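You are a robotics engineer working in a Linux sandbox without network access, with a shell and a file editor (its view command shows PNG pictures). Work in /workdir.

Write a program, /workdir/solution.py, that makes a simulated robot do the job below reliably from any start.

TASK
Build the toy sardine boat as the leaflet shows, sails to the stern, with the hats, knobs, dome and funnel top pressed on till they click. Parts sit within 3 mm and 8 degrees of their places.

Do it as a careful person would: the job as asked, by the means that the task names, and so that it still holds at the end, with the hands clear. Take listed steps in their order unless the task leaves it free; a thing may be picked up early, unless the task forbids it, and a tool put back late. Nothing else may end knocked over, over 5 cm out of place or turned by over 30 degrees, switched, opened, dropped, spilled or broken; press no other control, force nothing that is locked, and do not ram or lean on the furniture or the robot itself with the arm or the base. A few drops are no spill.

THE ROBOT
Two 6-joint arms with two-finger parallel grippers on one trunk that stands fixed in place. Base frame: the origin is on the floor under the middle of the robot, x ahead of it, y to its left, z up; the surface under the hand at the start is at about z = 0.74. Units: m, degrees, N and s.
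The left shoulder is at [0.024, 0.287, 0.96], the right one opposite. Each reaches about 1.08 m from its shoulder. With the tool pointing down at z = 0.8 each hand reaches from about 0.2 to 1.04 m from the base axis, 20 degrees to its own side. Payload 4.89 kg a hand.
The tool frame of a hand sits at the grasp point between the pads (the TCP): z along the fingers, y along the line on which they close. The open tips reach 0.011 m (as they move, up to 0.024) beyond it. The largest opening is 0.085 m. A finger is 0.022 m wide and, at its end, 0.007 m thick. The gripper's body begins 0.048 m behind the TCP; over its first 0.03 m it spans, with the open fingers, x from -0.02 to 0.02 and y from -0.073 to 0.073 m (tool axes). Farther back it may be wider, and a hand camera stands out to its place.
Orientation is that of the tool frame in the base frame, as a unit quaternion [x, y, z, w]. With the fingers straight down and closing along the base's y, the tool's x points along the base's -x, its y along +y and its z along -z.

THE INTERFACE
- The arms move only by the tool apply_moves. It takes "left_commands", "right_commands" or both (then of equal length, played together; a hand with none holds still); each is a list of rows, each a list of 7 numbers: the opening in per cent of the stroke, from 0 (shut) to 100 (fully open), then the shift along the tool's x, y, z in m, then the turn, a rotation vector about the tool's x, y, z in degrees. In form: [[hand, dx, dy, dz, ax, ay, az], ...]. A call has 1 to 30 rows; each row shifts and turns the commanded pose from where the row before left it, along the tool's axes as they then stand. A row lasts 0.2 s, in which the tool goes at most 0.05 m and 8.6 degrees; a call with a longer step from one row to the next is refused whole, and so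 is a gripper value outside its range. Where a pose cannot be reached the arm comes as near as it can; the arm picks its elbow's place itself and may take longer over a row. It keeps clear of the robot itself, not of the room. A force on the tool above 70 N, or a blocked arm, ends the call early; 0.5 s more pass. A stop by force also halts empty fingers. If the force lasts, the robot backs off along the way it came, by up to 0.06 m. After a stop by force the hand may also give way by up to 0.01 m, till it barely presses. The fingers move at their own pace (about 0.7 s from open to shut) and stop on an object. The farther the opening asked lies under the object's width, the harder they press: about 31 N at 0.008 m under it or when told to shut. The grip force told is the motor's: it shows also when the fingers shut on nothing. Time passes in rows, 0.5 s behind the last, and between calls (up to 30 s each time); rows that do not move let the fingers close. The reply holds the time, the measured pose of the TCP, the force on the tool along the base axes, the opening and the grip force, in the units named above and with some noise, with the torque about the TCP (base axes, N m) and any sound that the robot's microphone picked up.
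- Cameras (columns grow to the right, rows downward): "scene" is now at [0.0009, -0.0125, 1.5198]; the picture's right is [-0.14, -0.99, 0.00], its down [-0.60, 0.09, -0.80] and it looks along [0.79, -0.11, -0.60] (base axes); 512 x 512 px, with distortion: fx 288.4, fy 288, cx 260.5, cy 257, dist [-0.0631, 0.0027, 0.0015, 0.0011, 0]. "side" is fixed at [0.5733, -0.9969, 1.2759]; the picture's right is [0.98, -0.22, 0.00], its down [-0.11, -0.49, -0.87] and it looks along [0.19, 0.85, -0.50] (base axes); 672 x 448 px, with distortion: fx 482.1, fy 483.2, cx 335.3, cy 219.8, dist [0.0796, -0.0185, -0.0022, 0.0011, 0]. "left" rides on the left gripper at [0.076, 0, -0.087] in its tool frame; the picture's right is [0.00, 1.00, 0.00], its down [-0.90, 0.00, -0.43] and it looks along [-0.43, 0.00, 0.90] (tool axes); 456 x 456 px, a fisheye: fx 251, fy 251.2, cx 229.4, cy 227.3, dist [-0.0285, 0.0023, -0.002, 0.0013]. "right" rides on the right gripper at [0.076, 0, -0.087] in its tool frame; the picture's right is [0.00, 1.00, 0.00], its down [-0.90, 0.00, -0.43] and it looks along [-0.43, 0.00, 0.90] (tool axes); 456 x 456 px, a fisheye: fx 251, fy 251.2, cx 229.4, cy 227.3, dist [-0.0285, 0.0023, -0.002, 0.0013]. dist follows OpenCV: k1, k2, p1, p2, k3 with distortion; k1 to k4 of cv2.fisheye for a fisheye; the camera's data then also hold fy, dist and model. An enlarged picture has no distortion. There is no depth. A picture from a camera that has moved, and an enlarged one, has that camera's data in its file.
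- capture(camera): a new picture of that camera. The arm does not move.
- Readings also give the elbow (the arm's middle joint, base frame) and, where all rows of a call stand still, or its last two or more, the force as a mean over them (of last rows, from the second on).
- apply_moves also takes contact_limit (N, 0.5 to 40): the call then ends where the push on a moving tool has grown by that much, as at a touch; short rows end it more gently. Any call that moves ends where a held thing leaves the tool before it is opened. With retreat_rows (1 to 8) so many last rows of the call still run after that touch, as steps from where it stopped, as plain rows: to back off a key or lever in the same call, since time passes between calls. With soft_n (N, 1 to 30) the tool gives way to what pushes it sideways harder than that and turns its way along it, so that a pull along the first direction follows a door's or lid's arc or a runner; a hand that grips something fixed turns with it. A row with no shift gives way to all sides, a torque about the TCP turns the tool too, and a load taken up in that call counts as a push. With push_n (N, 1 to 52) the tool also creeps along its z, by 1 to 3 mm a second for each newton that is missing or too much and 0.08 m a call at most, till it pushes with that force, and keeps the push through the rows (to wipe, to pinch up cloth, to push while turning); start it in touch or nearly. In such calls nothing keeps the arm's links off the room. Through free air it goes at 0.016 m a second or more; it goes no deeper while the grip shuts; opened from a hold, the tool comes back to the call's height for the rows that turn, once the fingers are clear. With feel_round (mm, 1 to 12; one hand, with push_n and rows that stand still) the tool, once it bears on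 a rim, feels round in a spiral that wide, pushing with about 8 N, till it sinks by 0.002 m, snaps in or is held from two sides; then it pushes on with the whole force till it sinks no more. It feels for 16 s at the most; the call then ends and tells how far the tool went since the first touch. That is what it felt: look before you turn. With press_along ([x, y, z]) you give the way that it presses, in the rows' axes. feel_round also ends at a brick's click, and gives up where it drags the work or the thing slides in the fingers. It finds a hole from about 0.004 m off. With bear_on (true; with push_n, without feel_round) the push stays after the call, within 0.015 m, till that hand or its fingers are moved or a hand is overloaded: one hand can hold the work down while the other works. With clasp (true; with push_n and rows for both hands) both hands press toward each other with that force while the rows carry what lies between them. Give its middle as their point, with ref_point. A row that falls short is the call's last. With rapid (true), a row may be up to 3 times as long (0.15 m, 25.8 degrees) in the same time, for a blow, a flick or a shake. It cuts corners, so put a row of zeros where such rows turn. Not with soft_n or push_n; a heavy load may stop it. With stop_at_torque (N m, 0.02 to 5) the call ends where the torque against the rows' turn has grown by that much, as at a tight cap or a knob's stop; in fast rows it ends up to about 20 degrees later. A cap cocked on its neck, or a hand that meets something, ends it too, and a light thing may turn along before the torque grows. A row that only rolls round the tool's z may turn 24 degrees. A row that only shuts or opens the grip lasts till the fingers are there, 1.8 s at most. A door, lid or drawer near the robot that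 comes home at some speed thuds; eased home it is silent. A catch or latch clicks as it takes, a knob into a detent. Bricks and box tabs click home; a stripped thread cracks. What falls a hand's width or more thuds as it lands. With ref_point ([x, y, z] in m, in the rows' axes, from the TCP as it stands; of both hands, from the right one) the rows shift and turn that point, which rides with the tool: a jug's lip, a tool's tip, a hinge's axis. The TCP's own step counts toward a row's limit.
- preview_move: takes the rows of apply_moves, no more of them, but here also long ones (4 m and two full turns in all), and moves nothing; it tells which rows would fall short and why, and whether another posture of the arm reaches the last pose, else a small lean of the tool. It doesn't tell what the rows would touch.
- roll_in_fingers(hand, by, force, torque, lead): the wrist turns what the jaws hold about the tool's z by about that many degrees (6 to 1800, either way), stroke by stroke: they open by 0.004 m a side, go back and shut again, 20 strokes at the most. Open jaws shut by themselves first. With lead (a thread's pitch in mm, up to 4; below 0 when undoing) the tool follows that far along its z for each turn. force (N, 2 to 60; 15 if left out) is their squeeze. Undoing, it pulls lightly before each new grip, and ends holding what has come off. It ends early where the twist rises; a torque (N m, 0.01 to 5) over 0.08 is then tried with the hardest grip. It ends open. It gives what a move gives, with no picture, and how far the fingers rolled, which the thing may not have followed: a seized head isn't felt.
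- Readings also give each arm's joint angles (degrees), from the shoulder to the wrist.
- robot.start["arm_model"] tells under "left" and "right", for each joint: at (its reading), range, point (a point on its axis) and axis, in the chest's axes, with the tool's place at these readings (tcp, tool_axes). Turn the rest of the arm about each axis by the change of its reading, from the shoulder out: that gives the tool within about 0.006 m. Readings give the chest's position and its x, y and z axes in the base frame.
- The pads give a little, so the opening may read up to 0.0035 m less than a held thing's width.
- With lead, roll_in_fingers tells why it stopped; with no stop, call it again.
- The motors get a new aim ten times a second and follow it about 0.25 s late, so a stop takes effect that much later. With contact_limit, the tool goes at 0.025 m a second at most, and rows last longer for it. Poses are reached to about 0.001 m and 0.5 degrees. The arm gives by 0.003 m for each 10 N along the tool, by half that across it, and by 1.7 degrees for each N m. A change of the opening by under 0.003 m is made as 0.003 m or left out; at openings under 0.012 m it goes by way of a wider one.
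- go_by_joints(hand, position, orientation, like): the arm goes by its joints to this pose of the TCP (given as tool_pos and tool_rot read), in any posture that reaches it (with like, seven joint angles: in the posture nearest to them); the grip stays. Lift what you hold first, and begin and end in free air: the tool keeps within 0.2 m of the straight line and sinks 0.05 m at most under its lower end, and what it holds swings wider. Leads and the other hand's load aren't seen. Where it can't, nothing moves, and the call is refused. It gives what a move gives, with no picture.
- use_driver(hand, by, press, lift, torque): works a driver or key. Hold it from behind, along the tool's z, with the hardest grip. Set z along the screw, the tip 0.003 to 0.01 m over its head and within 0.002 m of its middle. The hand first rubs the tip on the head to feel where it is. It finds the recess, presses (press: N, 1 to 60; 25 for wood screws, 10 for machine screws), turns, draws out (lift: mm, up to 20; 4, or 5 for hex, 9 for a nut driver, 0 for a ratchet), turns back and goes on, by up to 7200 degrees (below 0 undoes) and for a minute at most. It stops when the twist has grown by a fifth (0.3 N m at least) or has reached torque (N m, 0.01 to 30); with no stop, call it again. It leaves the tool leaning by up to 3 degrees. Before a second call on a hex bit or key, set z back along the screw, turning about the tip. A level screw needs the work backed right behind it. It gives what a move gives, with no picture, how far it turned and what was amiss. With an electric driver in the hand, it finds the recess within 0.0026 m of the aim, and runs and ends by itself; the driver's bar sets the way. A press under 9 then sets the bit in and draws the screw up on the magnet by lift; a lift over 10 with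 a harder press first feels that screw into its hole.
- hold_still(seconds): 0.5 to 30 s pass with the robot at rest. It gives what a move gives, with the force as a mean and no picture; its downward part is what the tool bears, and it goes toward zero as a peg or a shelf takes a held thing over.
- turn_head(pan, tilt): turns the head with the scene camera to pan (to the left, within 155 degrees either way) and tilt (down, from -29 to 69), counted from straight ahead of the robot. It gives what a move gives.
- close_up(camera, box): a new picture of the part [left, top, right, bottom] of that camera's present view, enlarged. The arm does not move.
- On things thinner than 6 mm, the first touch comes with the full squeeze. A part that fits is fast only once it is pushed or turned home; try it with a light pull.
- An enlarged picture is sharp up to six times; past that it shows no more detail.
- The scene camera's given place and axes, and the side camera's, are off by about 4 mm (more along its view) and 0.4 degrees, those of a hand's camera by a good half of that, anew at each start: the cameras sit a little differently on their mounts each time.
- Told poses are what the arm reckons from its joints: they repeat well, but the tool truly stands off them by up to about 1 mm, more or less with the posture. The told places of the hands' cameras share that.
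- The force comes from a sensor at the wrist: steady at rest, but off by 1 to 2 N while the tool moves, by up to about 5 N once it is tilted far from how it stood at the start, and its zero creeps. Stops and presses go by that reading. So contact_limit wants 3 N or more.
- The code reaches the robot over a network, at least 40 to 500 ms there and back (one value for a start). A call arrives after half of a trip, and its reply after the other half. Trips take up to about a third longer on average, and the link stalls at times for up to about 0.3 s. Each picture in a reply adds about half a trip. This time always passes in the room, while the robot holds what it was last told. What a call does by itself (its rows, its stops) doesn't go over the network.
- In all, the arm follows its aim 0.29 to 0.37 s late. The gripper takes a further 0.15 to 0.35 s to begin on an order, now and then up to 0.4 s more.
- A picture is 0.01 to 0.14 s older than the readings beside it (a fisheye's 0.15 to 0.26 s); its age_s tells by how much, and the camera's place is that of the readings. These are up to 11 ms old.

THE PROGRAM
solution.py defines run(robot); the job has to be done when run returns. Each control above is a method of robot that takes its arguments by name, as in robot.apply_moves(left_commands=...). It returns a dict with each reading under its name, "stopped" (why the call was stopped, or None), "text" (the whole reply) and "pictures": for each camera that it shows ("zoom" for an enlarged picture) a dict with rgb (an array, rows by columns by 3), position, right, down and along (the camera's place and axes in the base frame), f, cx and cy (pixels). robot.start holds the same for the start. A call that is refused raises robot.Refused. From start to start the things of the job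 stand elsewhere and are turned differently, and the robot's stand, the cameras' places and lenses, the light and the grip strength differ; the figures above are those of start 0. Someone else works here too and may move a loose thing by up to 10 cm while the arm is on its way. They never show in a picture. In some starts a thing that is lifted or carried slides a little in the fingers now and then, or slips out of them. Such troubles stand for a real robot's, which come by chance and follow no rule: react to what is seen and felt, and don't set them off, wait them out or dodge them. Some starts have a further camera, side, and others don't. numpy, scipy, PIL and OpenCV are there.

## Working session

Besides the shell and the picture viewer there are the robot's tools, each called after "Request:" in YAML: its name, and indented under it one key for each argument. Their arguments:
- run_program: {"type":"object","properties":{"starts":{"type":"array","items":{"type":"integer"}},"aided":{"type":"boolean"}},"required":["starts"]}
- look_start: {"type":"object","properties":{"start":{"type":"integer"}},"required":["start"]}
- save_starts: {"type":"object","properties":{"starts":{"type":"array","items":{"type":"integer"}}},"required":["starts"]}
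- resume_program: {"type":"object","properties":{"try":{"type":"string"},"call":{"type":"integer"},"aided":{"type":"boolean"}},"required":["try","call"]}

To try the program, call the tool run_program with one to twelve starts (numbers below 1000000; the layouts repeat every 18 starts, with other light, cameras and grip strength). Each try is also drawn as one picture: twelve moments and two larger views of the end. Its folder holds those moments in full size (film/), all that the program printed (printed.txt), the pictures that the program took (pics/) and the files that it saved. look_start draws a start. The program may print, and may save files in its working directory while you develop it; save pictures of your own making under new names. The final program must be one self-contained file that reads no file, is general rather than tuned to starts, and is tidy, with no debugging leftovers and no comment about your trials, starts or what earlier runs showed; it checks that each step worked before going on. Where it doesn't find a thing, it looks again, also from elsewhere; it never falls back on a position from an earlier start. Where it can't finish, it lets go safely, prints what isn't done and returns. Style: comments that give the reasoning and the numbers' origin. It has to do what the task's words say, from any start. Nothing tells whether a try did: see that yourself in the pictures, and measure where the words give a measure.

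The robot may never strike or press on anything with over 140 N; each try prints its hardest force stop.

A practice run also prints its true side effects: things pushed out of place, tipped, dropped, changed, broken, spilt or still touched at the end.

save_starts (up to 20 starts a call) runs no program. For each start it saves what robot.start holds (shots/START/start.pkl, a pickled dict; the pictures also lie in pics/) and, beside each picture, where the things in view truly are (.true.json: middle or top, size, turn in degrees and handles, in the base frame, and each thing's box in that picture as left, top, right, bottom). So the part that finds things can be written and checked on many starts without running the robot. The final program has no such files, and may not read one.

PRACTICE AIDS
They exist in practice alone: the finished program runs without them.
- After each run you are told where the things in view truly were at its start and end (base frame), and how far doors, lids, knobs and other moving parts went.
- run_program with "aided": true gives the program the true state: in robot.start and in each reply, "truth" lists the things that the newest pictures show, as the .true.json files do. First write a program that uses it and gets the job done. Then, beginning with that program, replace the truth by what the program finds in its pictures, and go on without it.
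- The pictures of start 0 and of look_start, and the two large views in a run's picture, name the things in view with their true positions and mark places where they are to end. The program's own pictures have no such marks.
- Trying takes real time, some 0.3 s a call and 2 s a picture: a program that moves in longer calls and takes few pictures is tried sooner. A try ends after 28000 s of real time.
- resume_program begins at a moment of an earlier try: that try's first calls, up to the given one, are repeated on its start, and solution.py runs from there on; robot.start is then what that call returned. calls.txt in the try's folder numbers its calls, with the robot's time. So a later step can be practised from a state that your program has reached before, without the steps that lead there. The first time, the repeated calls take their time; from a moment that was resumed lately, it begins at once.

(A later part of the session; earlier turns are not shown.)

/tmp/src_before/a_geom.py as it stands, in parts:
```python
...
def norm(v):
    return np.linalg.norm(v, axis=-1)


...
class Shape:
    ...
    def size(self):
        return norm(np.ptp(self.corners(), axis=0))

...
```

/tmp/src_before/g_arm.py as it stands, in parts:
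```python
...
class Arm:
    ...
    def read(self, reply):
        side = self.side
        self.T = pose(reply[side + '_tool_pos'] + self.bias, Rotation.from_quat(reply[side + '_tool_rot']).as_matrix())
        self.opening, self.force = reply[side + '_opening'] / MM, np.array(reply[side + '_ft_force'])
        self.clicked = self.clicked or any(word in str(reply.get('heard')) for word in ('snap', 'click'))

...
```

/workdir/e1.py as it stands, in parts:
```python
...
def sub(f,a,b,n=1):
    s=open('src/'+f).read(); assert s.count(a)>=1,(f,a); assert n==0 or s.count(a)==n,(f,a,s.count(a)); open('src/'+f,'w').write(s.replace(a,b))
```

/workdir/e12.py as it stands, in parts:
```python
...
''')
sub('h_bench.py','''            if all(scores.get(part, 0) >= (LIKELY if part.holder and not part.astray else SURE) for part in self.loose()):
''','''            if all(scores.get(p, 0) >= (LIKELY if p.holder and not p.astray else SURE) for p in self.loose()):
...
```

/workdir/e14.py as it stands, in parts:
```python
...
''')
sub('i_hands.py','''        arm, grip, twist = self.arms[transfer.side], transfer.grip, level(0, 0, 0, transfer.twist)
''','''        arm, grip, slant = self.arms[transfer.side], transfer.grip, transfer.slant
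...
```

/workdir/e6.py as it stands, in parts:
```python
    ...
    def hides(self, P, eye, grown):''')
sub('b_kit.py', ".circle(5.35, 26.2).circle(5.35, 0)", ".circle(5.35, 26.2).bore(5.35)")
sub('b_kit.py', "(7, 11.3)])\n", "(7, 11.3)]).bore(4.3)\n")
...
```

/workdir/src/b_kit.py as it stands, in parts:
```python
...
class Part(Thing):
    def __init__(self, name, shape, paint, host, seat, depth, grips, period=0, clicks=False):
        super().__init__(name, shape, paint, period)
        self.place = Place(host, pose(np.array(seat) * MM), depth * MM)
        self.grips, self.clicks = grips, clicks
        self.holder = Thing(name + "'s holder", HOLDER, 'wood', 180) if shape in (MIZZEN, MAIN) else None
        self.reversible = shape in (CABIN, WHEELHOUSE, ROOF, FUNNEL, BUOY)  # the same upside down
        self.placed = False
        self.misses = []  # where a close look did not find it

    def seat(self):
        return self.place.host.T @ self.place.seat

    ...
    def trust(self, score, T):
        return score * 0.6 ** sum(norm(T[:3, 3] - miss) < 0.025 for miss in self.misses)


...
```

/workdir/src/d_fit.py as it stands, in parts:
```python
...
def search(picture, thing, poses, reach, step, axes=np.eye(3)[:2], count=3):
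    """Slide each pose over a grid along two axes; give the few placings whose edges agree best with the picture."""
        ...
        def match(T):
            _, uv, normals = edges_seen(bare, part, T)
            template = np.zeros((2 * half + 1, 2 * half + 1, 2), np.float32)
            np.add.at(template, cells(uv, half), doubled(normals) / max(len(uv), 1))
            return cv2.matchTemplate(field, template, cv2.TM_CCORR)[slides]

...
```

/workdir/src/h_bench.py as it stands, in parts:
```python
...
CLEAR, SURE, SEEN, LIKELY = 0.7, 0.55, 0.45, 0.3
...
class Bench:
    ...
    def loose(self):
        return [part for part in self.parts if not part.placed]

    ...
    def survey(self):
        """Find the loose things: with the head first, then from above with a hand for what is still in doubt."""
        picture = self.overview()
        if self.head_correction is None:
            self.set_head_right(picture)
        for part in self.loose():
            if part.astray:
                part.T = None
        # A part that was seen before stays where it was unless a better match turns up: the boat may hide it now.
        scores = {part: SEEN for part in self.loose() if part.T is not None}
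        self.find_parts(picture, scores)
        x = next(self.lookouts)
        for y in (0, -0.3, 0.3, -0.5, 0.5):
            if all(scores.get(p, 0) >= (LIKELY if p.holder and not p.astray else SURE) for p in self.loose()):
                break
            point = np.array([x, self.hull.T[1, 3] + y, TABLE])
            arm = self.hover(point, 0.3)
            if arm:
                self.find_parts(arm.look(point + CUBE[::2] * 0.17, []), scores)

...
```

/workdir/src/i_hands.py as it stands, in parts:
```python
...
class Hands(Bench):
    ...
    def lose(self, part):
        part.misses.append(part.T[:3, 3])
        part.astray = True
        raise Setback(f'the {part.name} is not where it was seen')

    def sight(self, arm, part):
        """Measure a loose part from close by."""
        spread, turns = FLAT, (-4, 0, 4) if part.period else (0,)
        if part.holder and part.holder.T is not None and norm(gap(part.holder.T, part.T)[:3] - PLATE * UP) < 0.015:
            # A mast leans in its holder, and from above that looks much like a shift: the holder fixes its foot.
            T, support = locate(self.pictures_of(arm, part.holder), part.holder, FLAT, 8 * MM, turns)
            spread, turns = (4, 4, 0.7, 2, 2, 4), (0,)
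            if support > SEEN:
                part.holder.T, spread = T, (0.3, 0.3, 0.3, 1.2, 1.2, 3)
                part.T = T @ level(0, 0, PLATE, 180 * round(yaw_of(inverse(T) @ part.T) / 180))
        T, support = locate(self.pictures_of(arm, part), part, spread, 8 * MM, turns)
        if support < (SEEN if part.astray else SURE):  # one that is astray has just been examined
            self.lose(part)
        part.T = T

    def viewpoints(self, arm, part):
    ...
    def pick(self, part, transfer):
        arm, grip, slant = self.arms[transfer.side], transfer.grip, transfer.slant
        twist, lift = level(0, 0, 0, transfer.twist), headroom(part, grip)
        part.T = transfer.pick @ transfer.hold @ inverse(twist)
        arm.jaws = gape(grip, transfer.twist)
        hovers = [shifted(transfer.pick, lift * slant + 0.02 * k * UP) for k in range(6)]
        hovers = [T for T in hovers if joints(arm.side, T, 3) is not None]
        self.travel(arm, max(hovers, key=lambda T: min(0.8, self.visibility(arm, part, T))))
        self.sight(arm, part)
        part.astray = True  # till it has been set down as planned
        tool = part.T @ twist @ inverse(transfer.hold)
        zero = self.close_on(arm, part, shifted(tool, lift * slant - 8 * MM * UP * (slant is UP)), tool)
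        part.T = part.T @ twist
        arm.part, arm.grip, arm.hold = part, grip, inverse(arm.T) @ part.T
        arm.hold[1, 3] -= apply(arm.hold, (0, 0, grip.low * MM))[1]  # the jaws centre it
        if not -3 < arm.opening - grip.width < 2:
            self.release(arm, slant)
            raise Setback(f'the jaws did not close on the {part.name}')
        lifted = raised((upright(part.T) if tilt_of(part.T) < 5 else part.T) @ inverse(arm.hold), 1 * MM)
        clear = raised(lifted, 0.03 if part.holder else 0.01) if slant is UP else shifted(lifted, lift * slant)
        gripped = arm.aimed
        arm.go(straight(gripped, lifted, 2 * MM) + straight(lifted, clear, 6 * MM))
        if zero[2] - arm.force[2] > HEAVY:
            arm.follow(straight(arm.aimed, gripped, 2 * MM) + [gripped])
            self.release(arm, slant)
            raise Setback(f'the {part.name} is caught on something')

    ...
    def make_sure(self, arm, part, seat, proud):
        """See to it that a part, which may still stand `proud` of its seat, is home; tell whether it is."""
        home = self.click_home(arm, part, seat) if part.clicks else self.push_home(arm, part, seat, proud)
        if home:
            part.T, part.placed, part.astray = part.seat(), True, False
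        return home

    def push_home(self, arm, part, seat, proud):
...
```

```bash
cd /workdir && grep -n -A9 'pick white hat right' runs/037_start243/log.txt | cut -c1-220; sed -n '/^inspect/,$p' runs/037_start243/log.txt | cut -c1-120 | head -50 | paste - - | cut -c1-200
```

```text
18: pick white hat right [ 0.  17.6  6.   0.   0. ] tw 0 pitch -7 at [914.7 -10.3 782. ] call 30
19-   locate white hat s=0.82 d= [ 0.  -0.3 -0.4  0.  -0.  -1.3] f006
20-     r n=8 [4] stop z=810.5 short [-0.3 -0.8  2.6] F [-0.5  0.1  0.7] open 27.6
21-SETBACK the fingers met something beside the white hat call 35
22-   locate boat s=0.78 d= [-0.1  0.   0.  -0.   0.  -0.1] f007
23-   overview hull [915.6  73.6 782. ] -72.98564186271045
24-found f008 mizzen sail:0.45 main sail:0.45
25-survey hull=916,74,-73 leaflet=1102,109,-3 cabin=898,131,-73 wheelhouse=898,131,-73 roof=898,131,-73 funnel=892,149,-73 radar dome=904,113,-73 funnel top=892,149,-73 aft sardine block=919,63,-73 fore sardine block=930
26-== green lamp call 44 t=199
27- pick green lamp right [ 0. 16.  4.  0.  0.] tw 0 pitch 25 at [683.1 -19.7 740. ] call 44
--
57: pick white hat right [ 0.  17.6  6.   0.   0. ] tw 0 pitch 7 at [914.6 -10.2 782. ] call 94
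58-   locate white hat s=0.89 d= [-0.2  0.   0.1 -0.   0.   0.7] f022
59-     r n=6 [4]  z=810.2 short [-0.2 -0.1  1.9] F [-1.1 -1.   3.3] open 28.1
60-     r n=2   z=810.7 short [-0.3  0.7  1. ] F [-1.6  1.   4.1] open 17.7
61-   load 0.40
62- put on table call 100
63-   refine white hat s=0.75 d= [-0.7 -0.4 -0.9  0.3 -0.7 -0. ] f023
64-     r n=9 [5]  z=768.8 short [-0.6  0.   0. ] F [-0.5 -0.6  0.5] open 17.7
65-== green lamp call 106 t=579
66- pick green lamp right [ 0. 16.  4.  0.  0.] tw 0 pitch 15 at [680. -20. 740.] call 106
inspect	   locate boat s=0.72 d= [ 2.6  0.3  0.  -0.  -0.   0.2] f077
   overview hull [915.6  73.4 782. ] -72.95817563357286	   locate cabin s=0.72 d= [ 0.7  0.3 -0.6 -0.4  1.  -0. ] f078
   locate wheelhouse s=1.00 d= [ 0.   0.3  0.5 -0.2  0.  -0.3] f079	   locate roof s=0.93 d= [ 1.3  0.7 -1.5 -0.5  0.1 -0.4] f080
     likeness 1.00 exposure 0.79	   locate funnel s=1.00 d= [-0.8  0.   0.5  0.1 -0.2  0.6] f081
   locate radar dome s=1.00 d= [ 0.1 -0.   0.8 -0.3 -0.5  0. ] f082	     likeness 0.86 exposure 1.00
   locate funnel top s=0.95 d= [ 1.8  0.4 -0.8 -0.2  0.4 -0.6] f083	     likeness 1.00 exposure 1.00
   locate aft sardine block s=0.94 d= [ 0.4 -0.1 -0.3 -0.2  0.4 -0.5] f084	     likeness 0.96 exposure 0.72
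   locate fore sardine block s=0.88 d= [ 0.3 -0.4 -0.2 -0.4  0.3 -0.1] f085	     likeness 0.80 exposure 0.73
   locate lifebuoy s=0.92 d= [ 0.7 -1.   0.6 -0.3 -1.9 -0. ] f086	     likeness 0.97 exposure 0.93
   locate green lamp s=1.00 d= [ 0.3  0.2 -0.7 -0.3  0.5 -0.6] f087	     likeness 1.00 exposure 1.00
   locate red lamp s=1.00 d= [ 0.4 -0.5  0.1 -0.6 -0.2 -0.1] f088	   locate skipper s=0.99 d= [-2.1 -0.2 -0.9 -0.9  2.9  0. ] f089
   locate deckhand s=1.00 d= [-0.8 -1.  -1.1  0.   2.2  0. ] f090	   locate white hat s=0.84 d= [-1.8  0.   0.3  0.3 -1.2 -0. ] f091
     likeness 1.00 exposure 1.00	   locate red hat s=0.88 d= [ 0.6 -0.9 -0.9 -0.3  1.4  0. ] f092
     likeness 1.00 exposure 1.00	   locate mizzen sail s=0.91 d= [-2.7 -0.4 -0.1  0.   1.5 -0.6] f093
     likeness 0.64 exposure 0.79	   locate main sail s=0.92 d= [-0.  -0.6  0.6 -0.3  0.3 -0.4] f094
     likeness 0.69 exposure 0.85	   locate blue knob s=1.00 d= [ 1.6 -0.5 -1.9 -0.3  0.2 -0. ] f095
     likeness 1.00 exposure 1.00	   locate gold knob s=0.94 d= [ 3.1 -0.1 -0.8 -0.4  0.2  0.1] f096
     likeness 1.00 exposure 1.00	end 260 1081
```

```bash
cd /workdir && cat src/g_arm.py
```

```text
# ---------------------------------------------------------------------------
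# An arm with its camera
# ---------------------------------------------------------------------------

GIVE = np.array([0.2, 0.2, 0.45]) * MM  # how far the outstretched arm gives per newton along the tool's axes


class Setback(Exception):
    """A step did not go as it should have."""


def pad_lines(opening):
    """The edges of the two pads that face the hand's camera, in the tool frame."""
    shape, tip, facing = Shape(0.8), tip_reach(opening), unit(np.array([1.0, 0, -1]))
    lines = [((11, 1.49, -34), (11, 1.49, -5)), ((11, 6.59, -34), (11, 6.59, -5)), ((-11, 0, -34), (-11, 0, -5)),
             ((11, 2, -37.45), (11, 6.5, -37.45)), ((10.5, 2, -3.07), (10.5, 6.5, -3.07)), ((-6, 0, 0), (6, 0, 0))]
    for side, ends in itertools.product((-1, 1), lines):
        shape.line(*[(x, side * (opening / 2 + y), tip + z) for x, y, z in ends], facing, facing)
    return Thing('pads', shape, None)


@functools.cache
def fingers(opening):
    shape = Shape()
    for corners in finger_solids(opening) + [PALM]:
        shape.solid(corners)
    return Thing('fingers', shape, None)


class Arm:
    def __init__(self, robot, side):
        self.robot, self.side = robot, side
        self.bias, self.correction = np.zeros(3), np.eye(4)
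        self.clicked = False  # whether a click was heard since this was last cleared
        self.read(robot.start)
        self.aimed, self.jaws = self.T, self.opening  # what it was last told
        self.lens = Picture(robot.capture(camera=side)['pictures'][side])
        self.part = self.grip = self.hold = None  # what it carries, how, and the pose of that in the tool frame

    def read(self, reply):
        side = self.side
        self.T = pose(reply[side + '_tool_pos'] + self.bias, Rotation.from_quat(reply[side + '_tool_rot']).as_matrix())
        self.opening, self.force = reply[side + '_opening'] / MM, np.array(reply[side + '_ft_force'])
        self.clicked = self.clicked or any(word in str(reply.get('heard')) for word in ('snap', 'click'))

    def follow(self, path, watch=True, **options):
        """Play a row for each pose of the path; tell why it was stopped, if it was."""
        percent = float(np.clip(self.jaws / STROKE * 100 + 0.5, 0, 100)) if self.jaws else 0.0
        for i in range(0, len(path), 30):
            rows = []
            for T in path[i:i + 30]:
                step, self.aimed = gap(np.eye(4), inverse(self.aimed) @ T), T
                rows.append([percent, *step[:3].tolist(), *np.degrees(step[3:]).tolist()])
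            reply = self.robot.apply_moves(**{self.side + '_commands': rows}, **options)
            self.read(reply)
            if reply['stopped']:
                self.aimed = self.T
            if self.part:
                self.part.T = self.T @ self.hold
                if self.opening < self.grip.width - 4:  # the pads give by 3.5 mm at most
                    raise Setback(f'the {self.part.name} has slipped')
            if watch and 'leant on' in reply['text']:  # the wrist's sensor does not feel what the arm itself meets
                self.ease_off()
                raise Setback(f'the {self.side} arm has touched something')
            if reply['stopped']:
                return reply['stopped']
        return None

    def ease_off(self):
        """Take the aim back to where the tool stands, so that it presses on nothing."""
        self.follow(straight(self.aimed, self.T, 4 * MM) + [self.T] * 2, watch=False)

    def resync(self):
        """In free air the tool stands on the grid point nearest to its aim; any more than that is the aim's drift."""
        off, grid = gap(self.aimed, self.T), np.repeat([0.5 * MM, np.radians(0.25)], 3)
        self.aimed = nudged(self.aimed, off - np.clip(off, -grid, grid))

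    def go(self, path):
        stopped = self.follow(path + path[-1:] * 2)
        if stopped or norm(self.T[:3, 3] - path[-1][:3, 3]) > 0.01:
            self.ease_off()
            raise Setback(f"the {self.side} arm did not get through ({stopped or 'it fell short'})")
        self.resync()

    def settle(self, T):
        """Make a short move in free air to the grid point nearest to T."""
        for _ in range(3):
            off = np.abs(gap(self.T, T))
            if off[:3].max() < 0.6 * MM and off[3:].max() < np.radians(0.35):
                break
            self.go(straight(self.aimed, T, 0.02, 4))

    def travel(self, corners):
        path = [self.aimed]
        for T in corners:
            if norm(gap(path[-1], T)) > 1e-6:
                for q in blend(self.side, path[-1], T)[:0:-3][::-1]:
                    path += straight(path[-1], posture(self.side, q)[0], 0.048, 8.4)
                path.append(T)  # twice, since the arm lags and would cut the corner
        self.go(path[1:-1] or path)

    def press(self, zero, forces, sink):
        """Press straight down, harder step by step and with no side force, till a click or `sink` deeper."""
        give, floor = self.T[:3, :3] @ np.diag(GIVE) @ self.T[:3, :3].T, self.T[2, 3] - sink
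        for force in forces:
            if self.clicked or self.T[2, 3] < floor:
                break
            goal = shifted(self.aimed, give @ (self.force - zero - force * UP))
            self.follow(straight(self.aimed, goal, 2 * MM) + [goal])
        self.ease_off()

    def set_jaws(self, opening):
        self.jaws = min(STROKE, opening)
        return self.follow([self.aimed] * 2)

    def screens(self, things, T=None):
        T = self.T if T is None else T
        return [(fingers(round(self.opening)), T)] + [(thing, thing.T) for thing in things]

    def view(self, things, T=None):
        """The camera's whole view from a tool pose, to reckon what it would show."""
        self.lens.T = (self.T if T is None else T) @ MOUNT @ self.correction
        self.lens.screens = self.screens(things, T)
        return self.lens

    def close_up(self, points):
        view = self.view([])
        uv = np.clip(view.project(points), 0, view.size)
        half = np.clip(np.ptp(uv, axis=0).max() / 2 + 6, 38, 200)  # 38 px: enlarged six times
        data = self.robot.close_up(camera=self.side, box=view.box(middle_of(uv), half))['pictures']['zoom']
        # The picture tells the tool's pose too, without the readings' steady offset.
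        tool = Picture(data).told @ inverse(MOUNT)
        offset = tool[:3, 3] - self.T[:3, 3]
        self.bias, self.aimed, self.T = self.bias + offset, shifted(self.aimed, offset), tool
        return data

    def look(self, points, things):
        picture = Picture(self.close_up(points), self.correction)
        picture.screens = self.screens(things)
        return picture

    def find_mount(self):
        """Find how the camera truly sits on the hand, from where it shows the open pads."""
        pads = pad_lines(self.opening)
        P = pads.shape.edges[:, :3]
        picture = stitched([self.close_up(apply(self.T, P[side * P[:, 1] > 0] * 1.15)) for side in (-1, 1)])
        return mount_error(picture, pads, self.T)


def mount_error(picture, thing, T, spread=(3, 3, 3, 0.35, 0.35, 0.35), reach=10 * MM):
    """The correction of a camera's told pose under which it shows the thing at T, and the support for it."""
    axes, eye = picture.T[:3, :3], picture.T[:3, 3]
    sight = unit(T[:3, 3] - eye)
    poses = [shifted(T, k * reach / 4 * sight) for k in range(-3, 4)]
    begins = search(picture, thing, poses, reach, reach / 20, axes.T[:2], count=4)
    seen, support = best_fit([(T, 0.0)] + [refine([picture], thing, T, spread, axes, eye, reach / 10, begin)
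                                           for begin in begins])
    return inverse(picture.told) @ T @ inverse(seen) @ picture.T, support
```

```bash
cd /workdir && for d in runs/035_*; do echo "$d: $(grep -c 'has slipped' $d/log.txt) slips, $(grep -c SETBACK $d/log.txt) setbacks, $(grep '^end' $d/log.txt)"; done; grep -E '^(== gold|SETBACK|   examine|found)' runs/035_start240/log.txt | cut -c1-150; tail -28 o1.txt | grep -E 'FAIL|tow'
```

```text
runs/035_start233: 0 slips, 0 setbacks, end 390 1473
runs/035_start234: 0 slips, 1 setbacks, end 409 1525
runs/035_start235: 0 slips, 1 setbacks, end 398 1385
runs/035_start236: 0 slips, 0 setbacks, end 435 1457
runs/035_start237: 0 slips, 1 setbacks, end 436 1834
runs/035_start238: 0 slips, 0 setbacks, end 371 1262
runs/035_start239: 0 slips, 1 setbacks, end 380 1394
runs/035_start240: 3 slips, 13 setbacks, end 728 2526
runs/035_start241: 0 slips, 1 setbacks, end 400 1441
runs/035_start242: 0 slips, 0 setbacks, end 356 1247
runs/035_start243: 1 slips, 10 setbacks, end 421 1977
runs/035_start244: 1 slips, 3 setbacks, end 465 1724
found f002
SETBACK the cabin has slipped call 25
found f005 mizzen sail:0.45 main sail:0.45
   examine cabin guess [685.  537.9 766.9] is [683.9 538.3 767.5] axis [-90.  44.   0.] tilt 90 s= [97. 86. 80.] f006
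SETBACK the main sail has slipped call 317
found f086 main sail:0.25
found f087 main sail:0.25
found f088 main sail:0.25
found f089 main sail:0.25
found f090 main sail:0.25
found f091 main sail:0.25
   examine main sail guess [ 966.  -426.1  755. ] is [ 949.7 -400.6  807.9] axis [ 31.  47. -83.] tilt 146 s= [44.  7. 31.] f092
SETBACK the main sail is not where it was seen call 348
found f094 main sail:0.25
found f095 main sail:0.25
found f096 main sail:0.25
found f097 main sail:0.25
found f098 main sail:0.25
found f099 main sail:0.25
   examine main sail guess [ 830.  -344.1  755. ] is [ 837.6 -292.5  745.5] axis [  7. 100.  -1.] tilt 90 s= [96. 75. 80.] f100
   examine main sail guess [671.5 -67.3 745.9] is [671. -66. 746.] axis [-100.   -1.   -1.] tilt 91 s= [94. 76. 85.] f113
== gold knob call 452 t=1879
SETBACK the gold knob has slipped call 460
found f150 gold knob:0.41
found f151 gold knob:0.41
found f152 gold knob:0.41
found f153 gold knob:0.41
found f154 gold knob:0.41
found f155 gold knob:0.41
== gold knob call 484 t=1952
   examine gold knob guess [1170.8  688.8  747.8] is [1170.1  699.4  764.7] axis [-0. 79. 62.] tilt 52 s= [43.  3.] f156
SETBACK the gold knob is not where it was seen call 488
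found f158 gold knob:0.37
found f159 gold knob:0.37
found f160 gold knob:0.50
found f161 gold knob:0.50
found f162 gold knob:0.50
found f163 gold knob:0.50
== gold knob call 512 t=2016
   examine gold knob guess [919.3 -94.2 747.6] is [923.  -92.1 747.3] axis [  0.   0. 100.] tilt 0 s= [100. 100.  98.] f164
SETBACK no grip takes the gold knob on from where it is call 519
found f166 gold knob:0.36
found f167 gold knob:0.36
found f168 gold knob:0.36
found f169 gold knob:0.36
found f170 gold knob:0.36
found f171 gold knob:0.36
== gold knob call 543 t=2093
   examine gold knob guess [1172.3 -631.5  747.8] is [1162.9 -622.7  761.9] axis [ -0. 100.   2.] tilt 89 s= [ 7. 43.] f172
SETBACK the gold knob is not where it was seen call 548
found f174 gold knob:0.38
found f175 gold knob:0.38
found f176 gold knob:0.38
found f177 gold knob:0.38
found f178 gold knob:0.38
found f179 gold knob:0.38
== gold knob call 572 t=2158
   examine gold knob guess [847.3 263.9 790.6] is [854.5 243.5 770.2] axis [ 84. -15.  52.] tilt 58 s= [0. 0. 0.] f180
SETBACK the gold knob is not where it was seen call 579
found f182 gold knob:0.31
found f183 gold knob:0.31
found f184 gold knob:0.56
== gold knob call 595 t=2211
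   examine gold knob guess [ 908.4 -107.6  789.5] is [883.1 -86.5 784.2] axis [ -0.  -0. 100.] tilt 0 s= [ 0. 16. 36.] f185
SETBACK the gold knob is not where it was seen call 603
found f187 gold knob:0.34
found f188 gold knob:0.34
found f189 gold knob:0.34
found f190 gold knob:0.34
found f191 gold knob:0.34
found f192 gold knob:0.34
== gold knob call 627 t=2286
   examine gold knob guess [831.1 227.7 790. ] is [853.7 206.5 783.1] axis [24.  4. 97.] tilt 14 s= [0. 0. 0.] f193
SETBACK the gold knob is not where it was seen call 635
found f195 gold knob:0.27
found f196 gold knob:0.27
found f197 gold knob:0.27
found f198 gold knob:0.27
found f199 gold knob:0.27
found f200 gold knob:0.27
== gold knob call 659 t=2359
   examine gold knob guess [868.8 263.5 789.7] is [898.8 257.1 787.5] axis [  2.  35. -94.] tilt 159 s= [0. 0. 0.] f201
SETBACK the gold knob is not where it was seen call 665
found f203 gold knob:0.25
found f204 gold knob:0.25
found f205 gold knob:0.50
found f206 gold knob:0.50
found f207 gold knob:0.50
found f208 gold knob:0.50
== gold knob call 689 t=2430
   examine gold knob guess [919.6 -94.  747.6] is [923.  -92.  747.3] axis [ -0.  -0. 100.] tilt 0 s= [100. 100. 100.] f209
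SETBACK no grip takes the gold knob on from where it is call 698
found f211 gold knob:0.25
found f212 gold knob:0.25
found f213 gold knob:0.25
found f214 gold knob:0.25
found f215 gold knob:0.25
found f216 gold knob:0.25
== gold knob call 722 t=2510
   examine gold knob guess [1170.7  688.8  747.8] is [1166.8  698.5  766.1] axis [ -0. -99. -11.] tilt 96 s= [20. 17.] f217
SETBACK the gold knob is not where it was seen call 726
deck 83 red hat [-92.  49.] x=0.93 tilt 180 tow[roof l -60,104 0] red hat:left play10 103s
deck 86 gold knob [-169.   28.] x=0.93 tilt 90 FAIL no grip takes the go 25s
deck 93 gold knob [-182.   47.] x=0.93 tilt 90 tow[funnel l -22,-13 6] gold knob:left play10 36s
```

```bash
cd /workdir && cat > t30.py <<'E'
import glob,re,numpy as np
for f in sorted(glob.glob('runs/0*/log.txt')):
    L=open(f).read().split('\n'); stop=None; pend={}
    for l in L:
        if 'STOP' in l and (m:=re.search(r'open (\S+) (\S+) \[(.*?)\] \[(.*?)\]',l)):
            k=0 if float(m[1])<float(m[2]) else 1
            P=[np.array(eval(m[3])),np.array(eval(m[4]))]; k=int(abs(P[1][1]+0.6)+abs(P[1][0]-.42)>abs(P[0][1]-0.6)+abs(P[0][0]-.42)); stop=(P[k],l[10:60])
        if m:=re.match(r'SETBACK the (.*) has slipped',l):
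            if stop: pend[m[1]]=stop
            stop=None
        if (m:=re.match(r'   examine (.*) guess \[(.*?)\] is \[(.*?)\].*s= \[(.*?)\]',l)) and m[1] in pend:
            s=sorted(map(float,m[4].split()))
            if s[-2]>=55:
                p=np.array(m[3].split(),float)/1e3; q=pend.pop(m[1])
                print(f[5:-8],m[1],np.round(q[0],2),'d=%.2f'%np.linalg.norm(p[:2]-q[0][:2]))
    for n,q in pend.items(): print(f[5:-8],n,np.round(q[0],2),'never found')
E
python3 t30.py
```

```text
019_start205 cabin [0.75 0.53 0.92] never found
019_start205 blue knob [0.94 0.38 1.03] never found
020_start205 blue knob [0.67 0.13 0.78] never found
023_start205 cabin [0.75 0.53 0.91] never found
023_start207 roof [0.9  0.17 0.91] never found
023_start209 roof [0.75 0.49 0.93] never found
023_start209 mizzen sail [0.87 0.35 0.96] never found
028_start224 lifebuoy [0.77 0.02 0.83] d=0.03
028_start224 white hat [0.66 0.06 0.79] d=0.06
028_start226 cabin [0.95 0.24 0.87] d=0.08
034_start224 white hat [0.68 0.06 0.87] d=0.03
035_start240 cabin [0.71 0.51 0.94] d=0.04
035_start240 main sail [ 0.88 -0.38  0.96] d=0.10
035_start240 gold knob [ 0.93 -0.08  0.99] d=0.01
035_start243 white hat [0.92 0.01 0.89] d=0.02
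035_start244 aft sardine block [ 0.75 -0.01  0.81] d=0.06
```

```bash
cd /workdir && pkill -f mc.py; python3 - <<'E'
from e1 import sub
sub('b_kit.py', '''        self.misses = []  # where a close look did not find it
''','''        self.misses = []  # where a close look did not find it
        self.trail = None  # where it was last held or examined
        self.examined = False  # whether it lies as a close look found it after it went astray
''')
sub('b_kit.py', '''        return score * 0.6 ** sum(norm(T[:3, 3] - miss) < 0.025 for miss in self.misses)
''','''        """A find's score, less for each miss there and if that is farther than a dropped part usually rolls."""
        far = self.trail is not None and norm((T[:3, 3] - self.trail)[:2]) > 0.2 + self.shape.size() / 2
        return score * 0.6 ** (far + sum(norm(T[:3, 3] - miss) < 0.025 for miss in self.misses))
''')
sub('g_arm.py', '''                self.part.T = self.T @ self.hold
''','''                self.part.T, self.part.trail = self.T @ self.hold, self.T[:3, 3]
''')
sub('h_bench.py', '''            if part.astray:
                part.T = None
''','''            if part.astray and not part.examined:
                part.T = None
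''')
sub('h_bench.py', '''        scores = {part: SEEN for part in self.loose() if part.T is not None}
''','''        scores = {part: SURE if part.astray else SEEN for part in self.loose() if part.T is not None}
''')
sub('i_hands.py', '''        part.misses.append(part.T[:3, 3])
        part.astray = True
''','''        part.misses.append(part.T[:3, 3])
        part.astray, part.examined = True, False
''')
sub('i_hands.py', '''            self.lose(part)
        part.T = T
        drops =''','''            self.lose(part)
        part.T, part.trail, part.examined = T, T[:3, 3], True
        drops =''')
sub('i_hands.py', '''        part.T = part.T @ twist
        arm.part,''','''        part.T, part.examined = part.T @ twist, False
        arm.part,''')
sub('i_hands.py', '''            part.T, part.placed, part.astray = part.seat(), True, False
''','''            part.T, part.placed, part.astray = part.seat(), True, False
        part.examined = False
''')
E
grep -n 'def size' -A3 src/a_geom.py; grep -n "examined" src/*.py; awk 'length>120 {print FILENAME": "FNR}' src/[a-y]_*.py; ./mk.sh
```

```text
271:    def size(self):
272-        return norm(np.ptp(self.corners(), axis=0))
273-
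274-    def hides(self, P, eye, grown):
src/b_kit.py:121:        self.trail = None  # where it was last held or examined
src/b_kit.py:122:        self.examined = False  # whether it lies as a close look found it after it went astray
src/h_bench.py:221:            if part.astray and not part.examined:
src/i_hands.py:27:        part.astray, part.examined = True, False
src/i_hands.py:41:        if support < (SEEN if part.astray else SURE):  # one that is astray has just been examined
src/i_hands.py:74:        part.T, part.trail, part.examined = T, T[:3, 3], True
src/i_hands.py:119:        part.T, part.examined = part.T @ twist, False
src/i_hands.py:296:        part.examined = False
2573 solution.py
```

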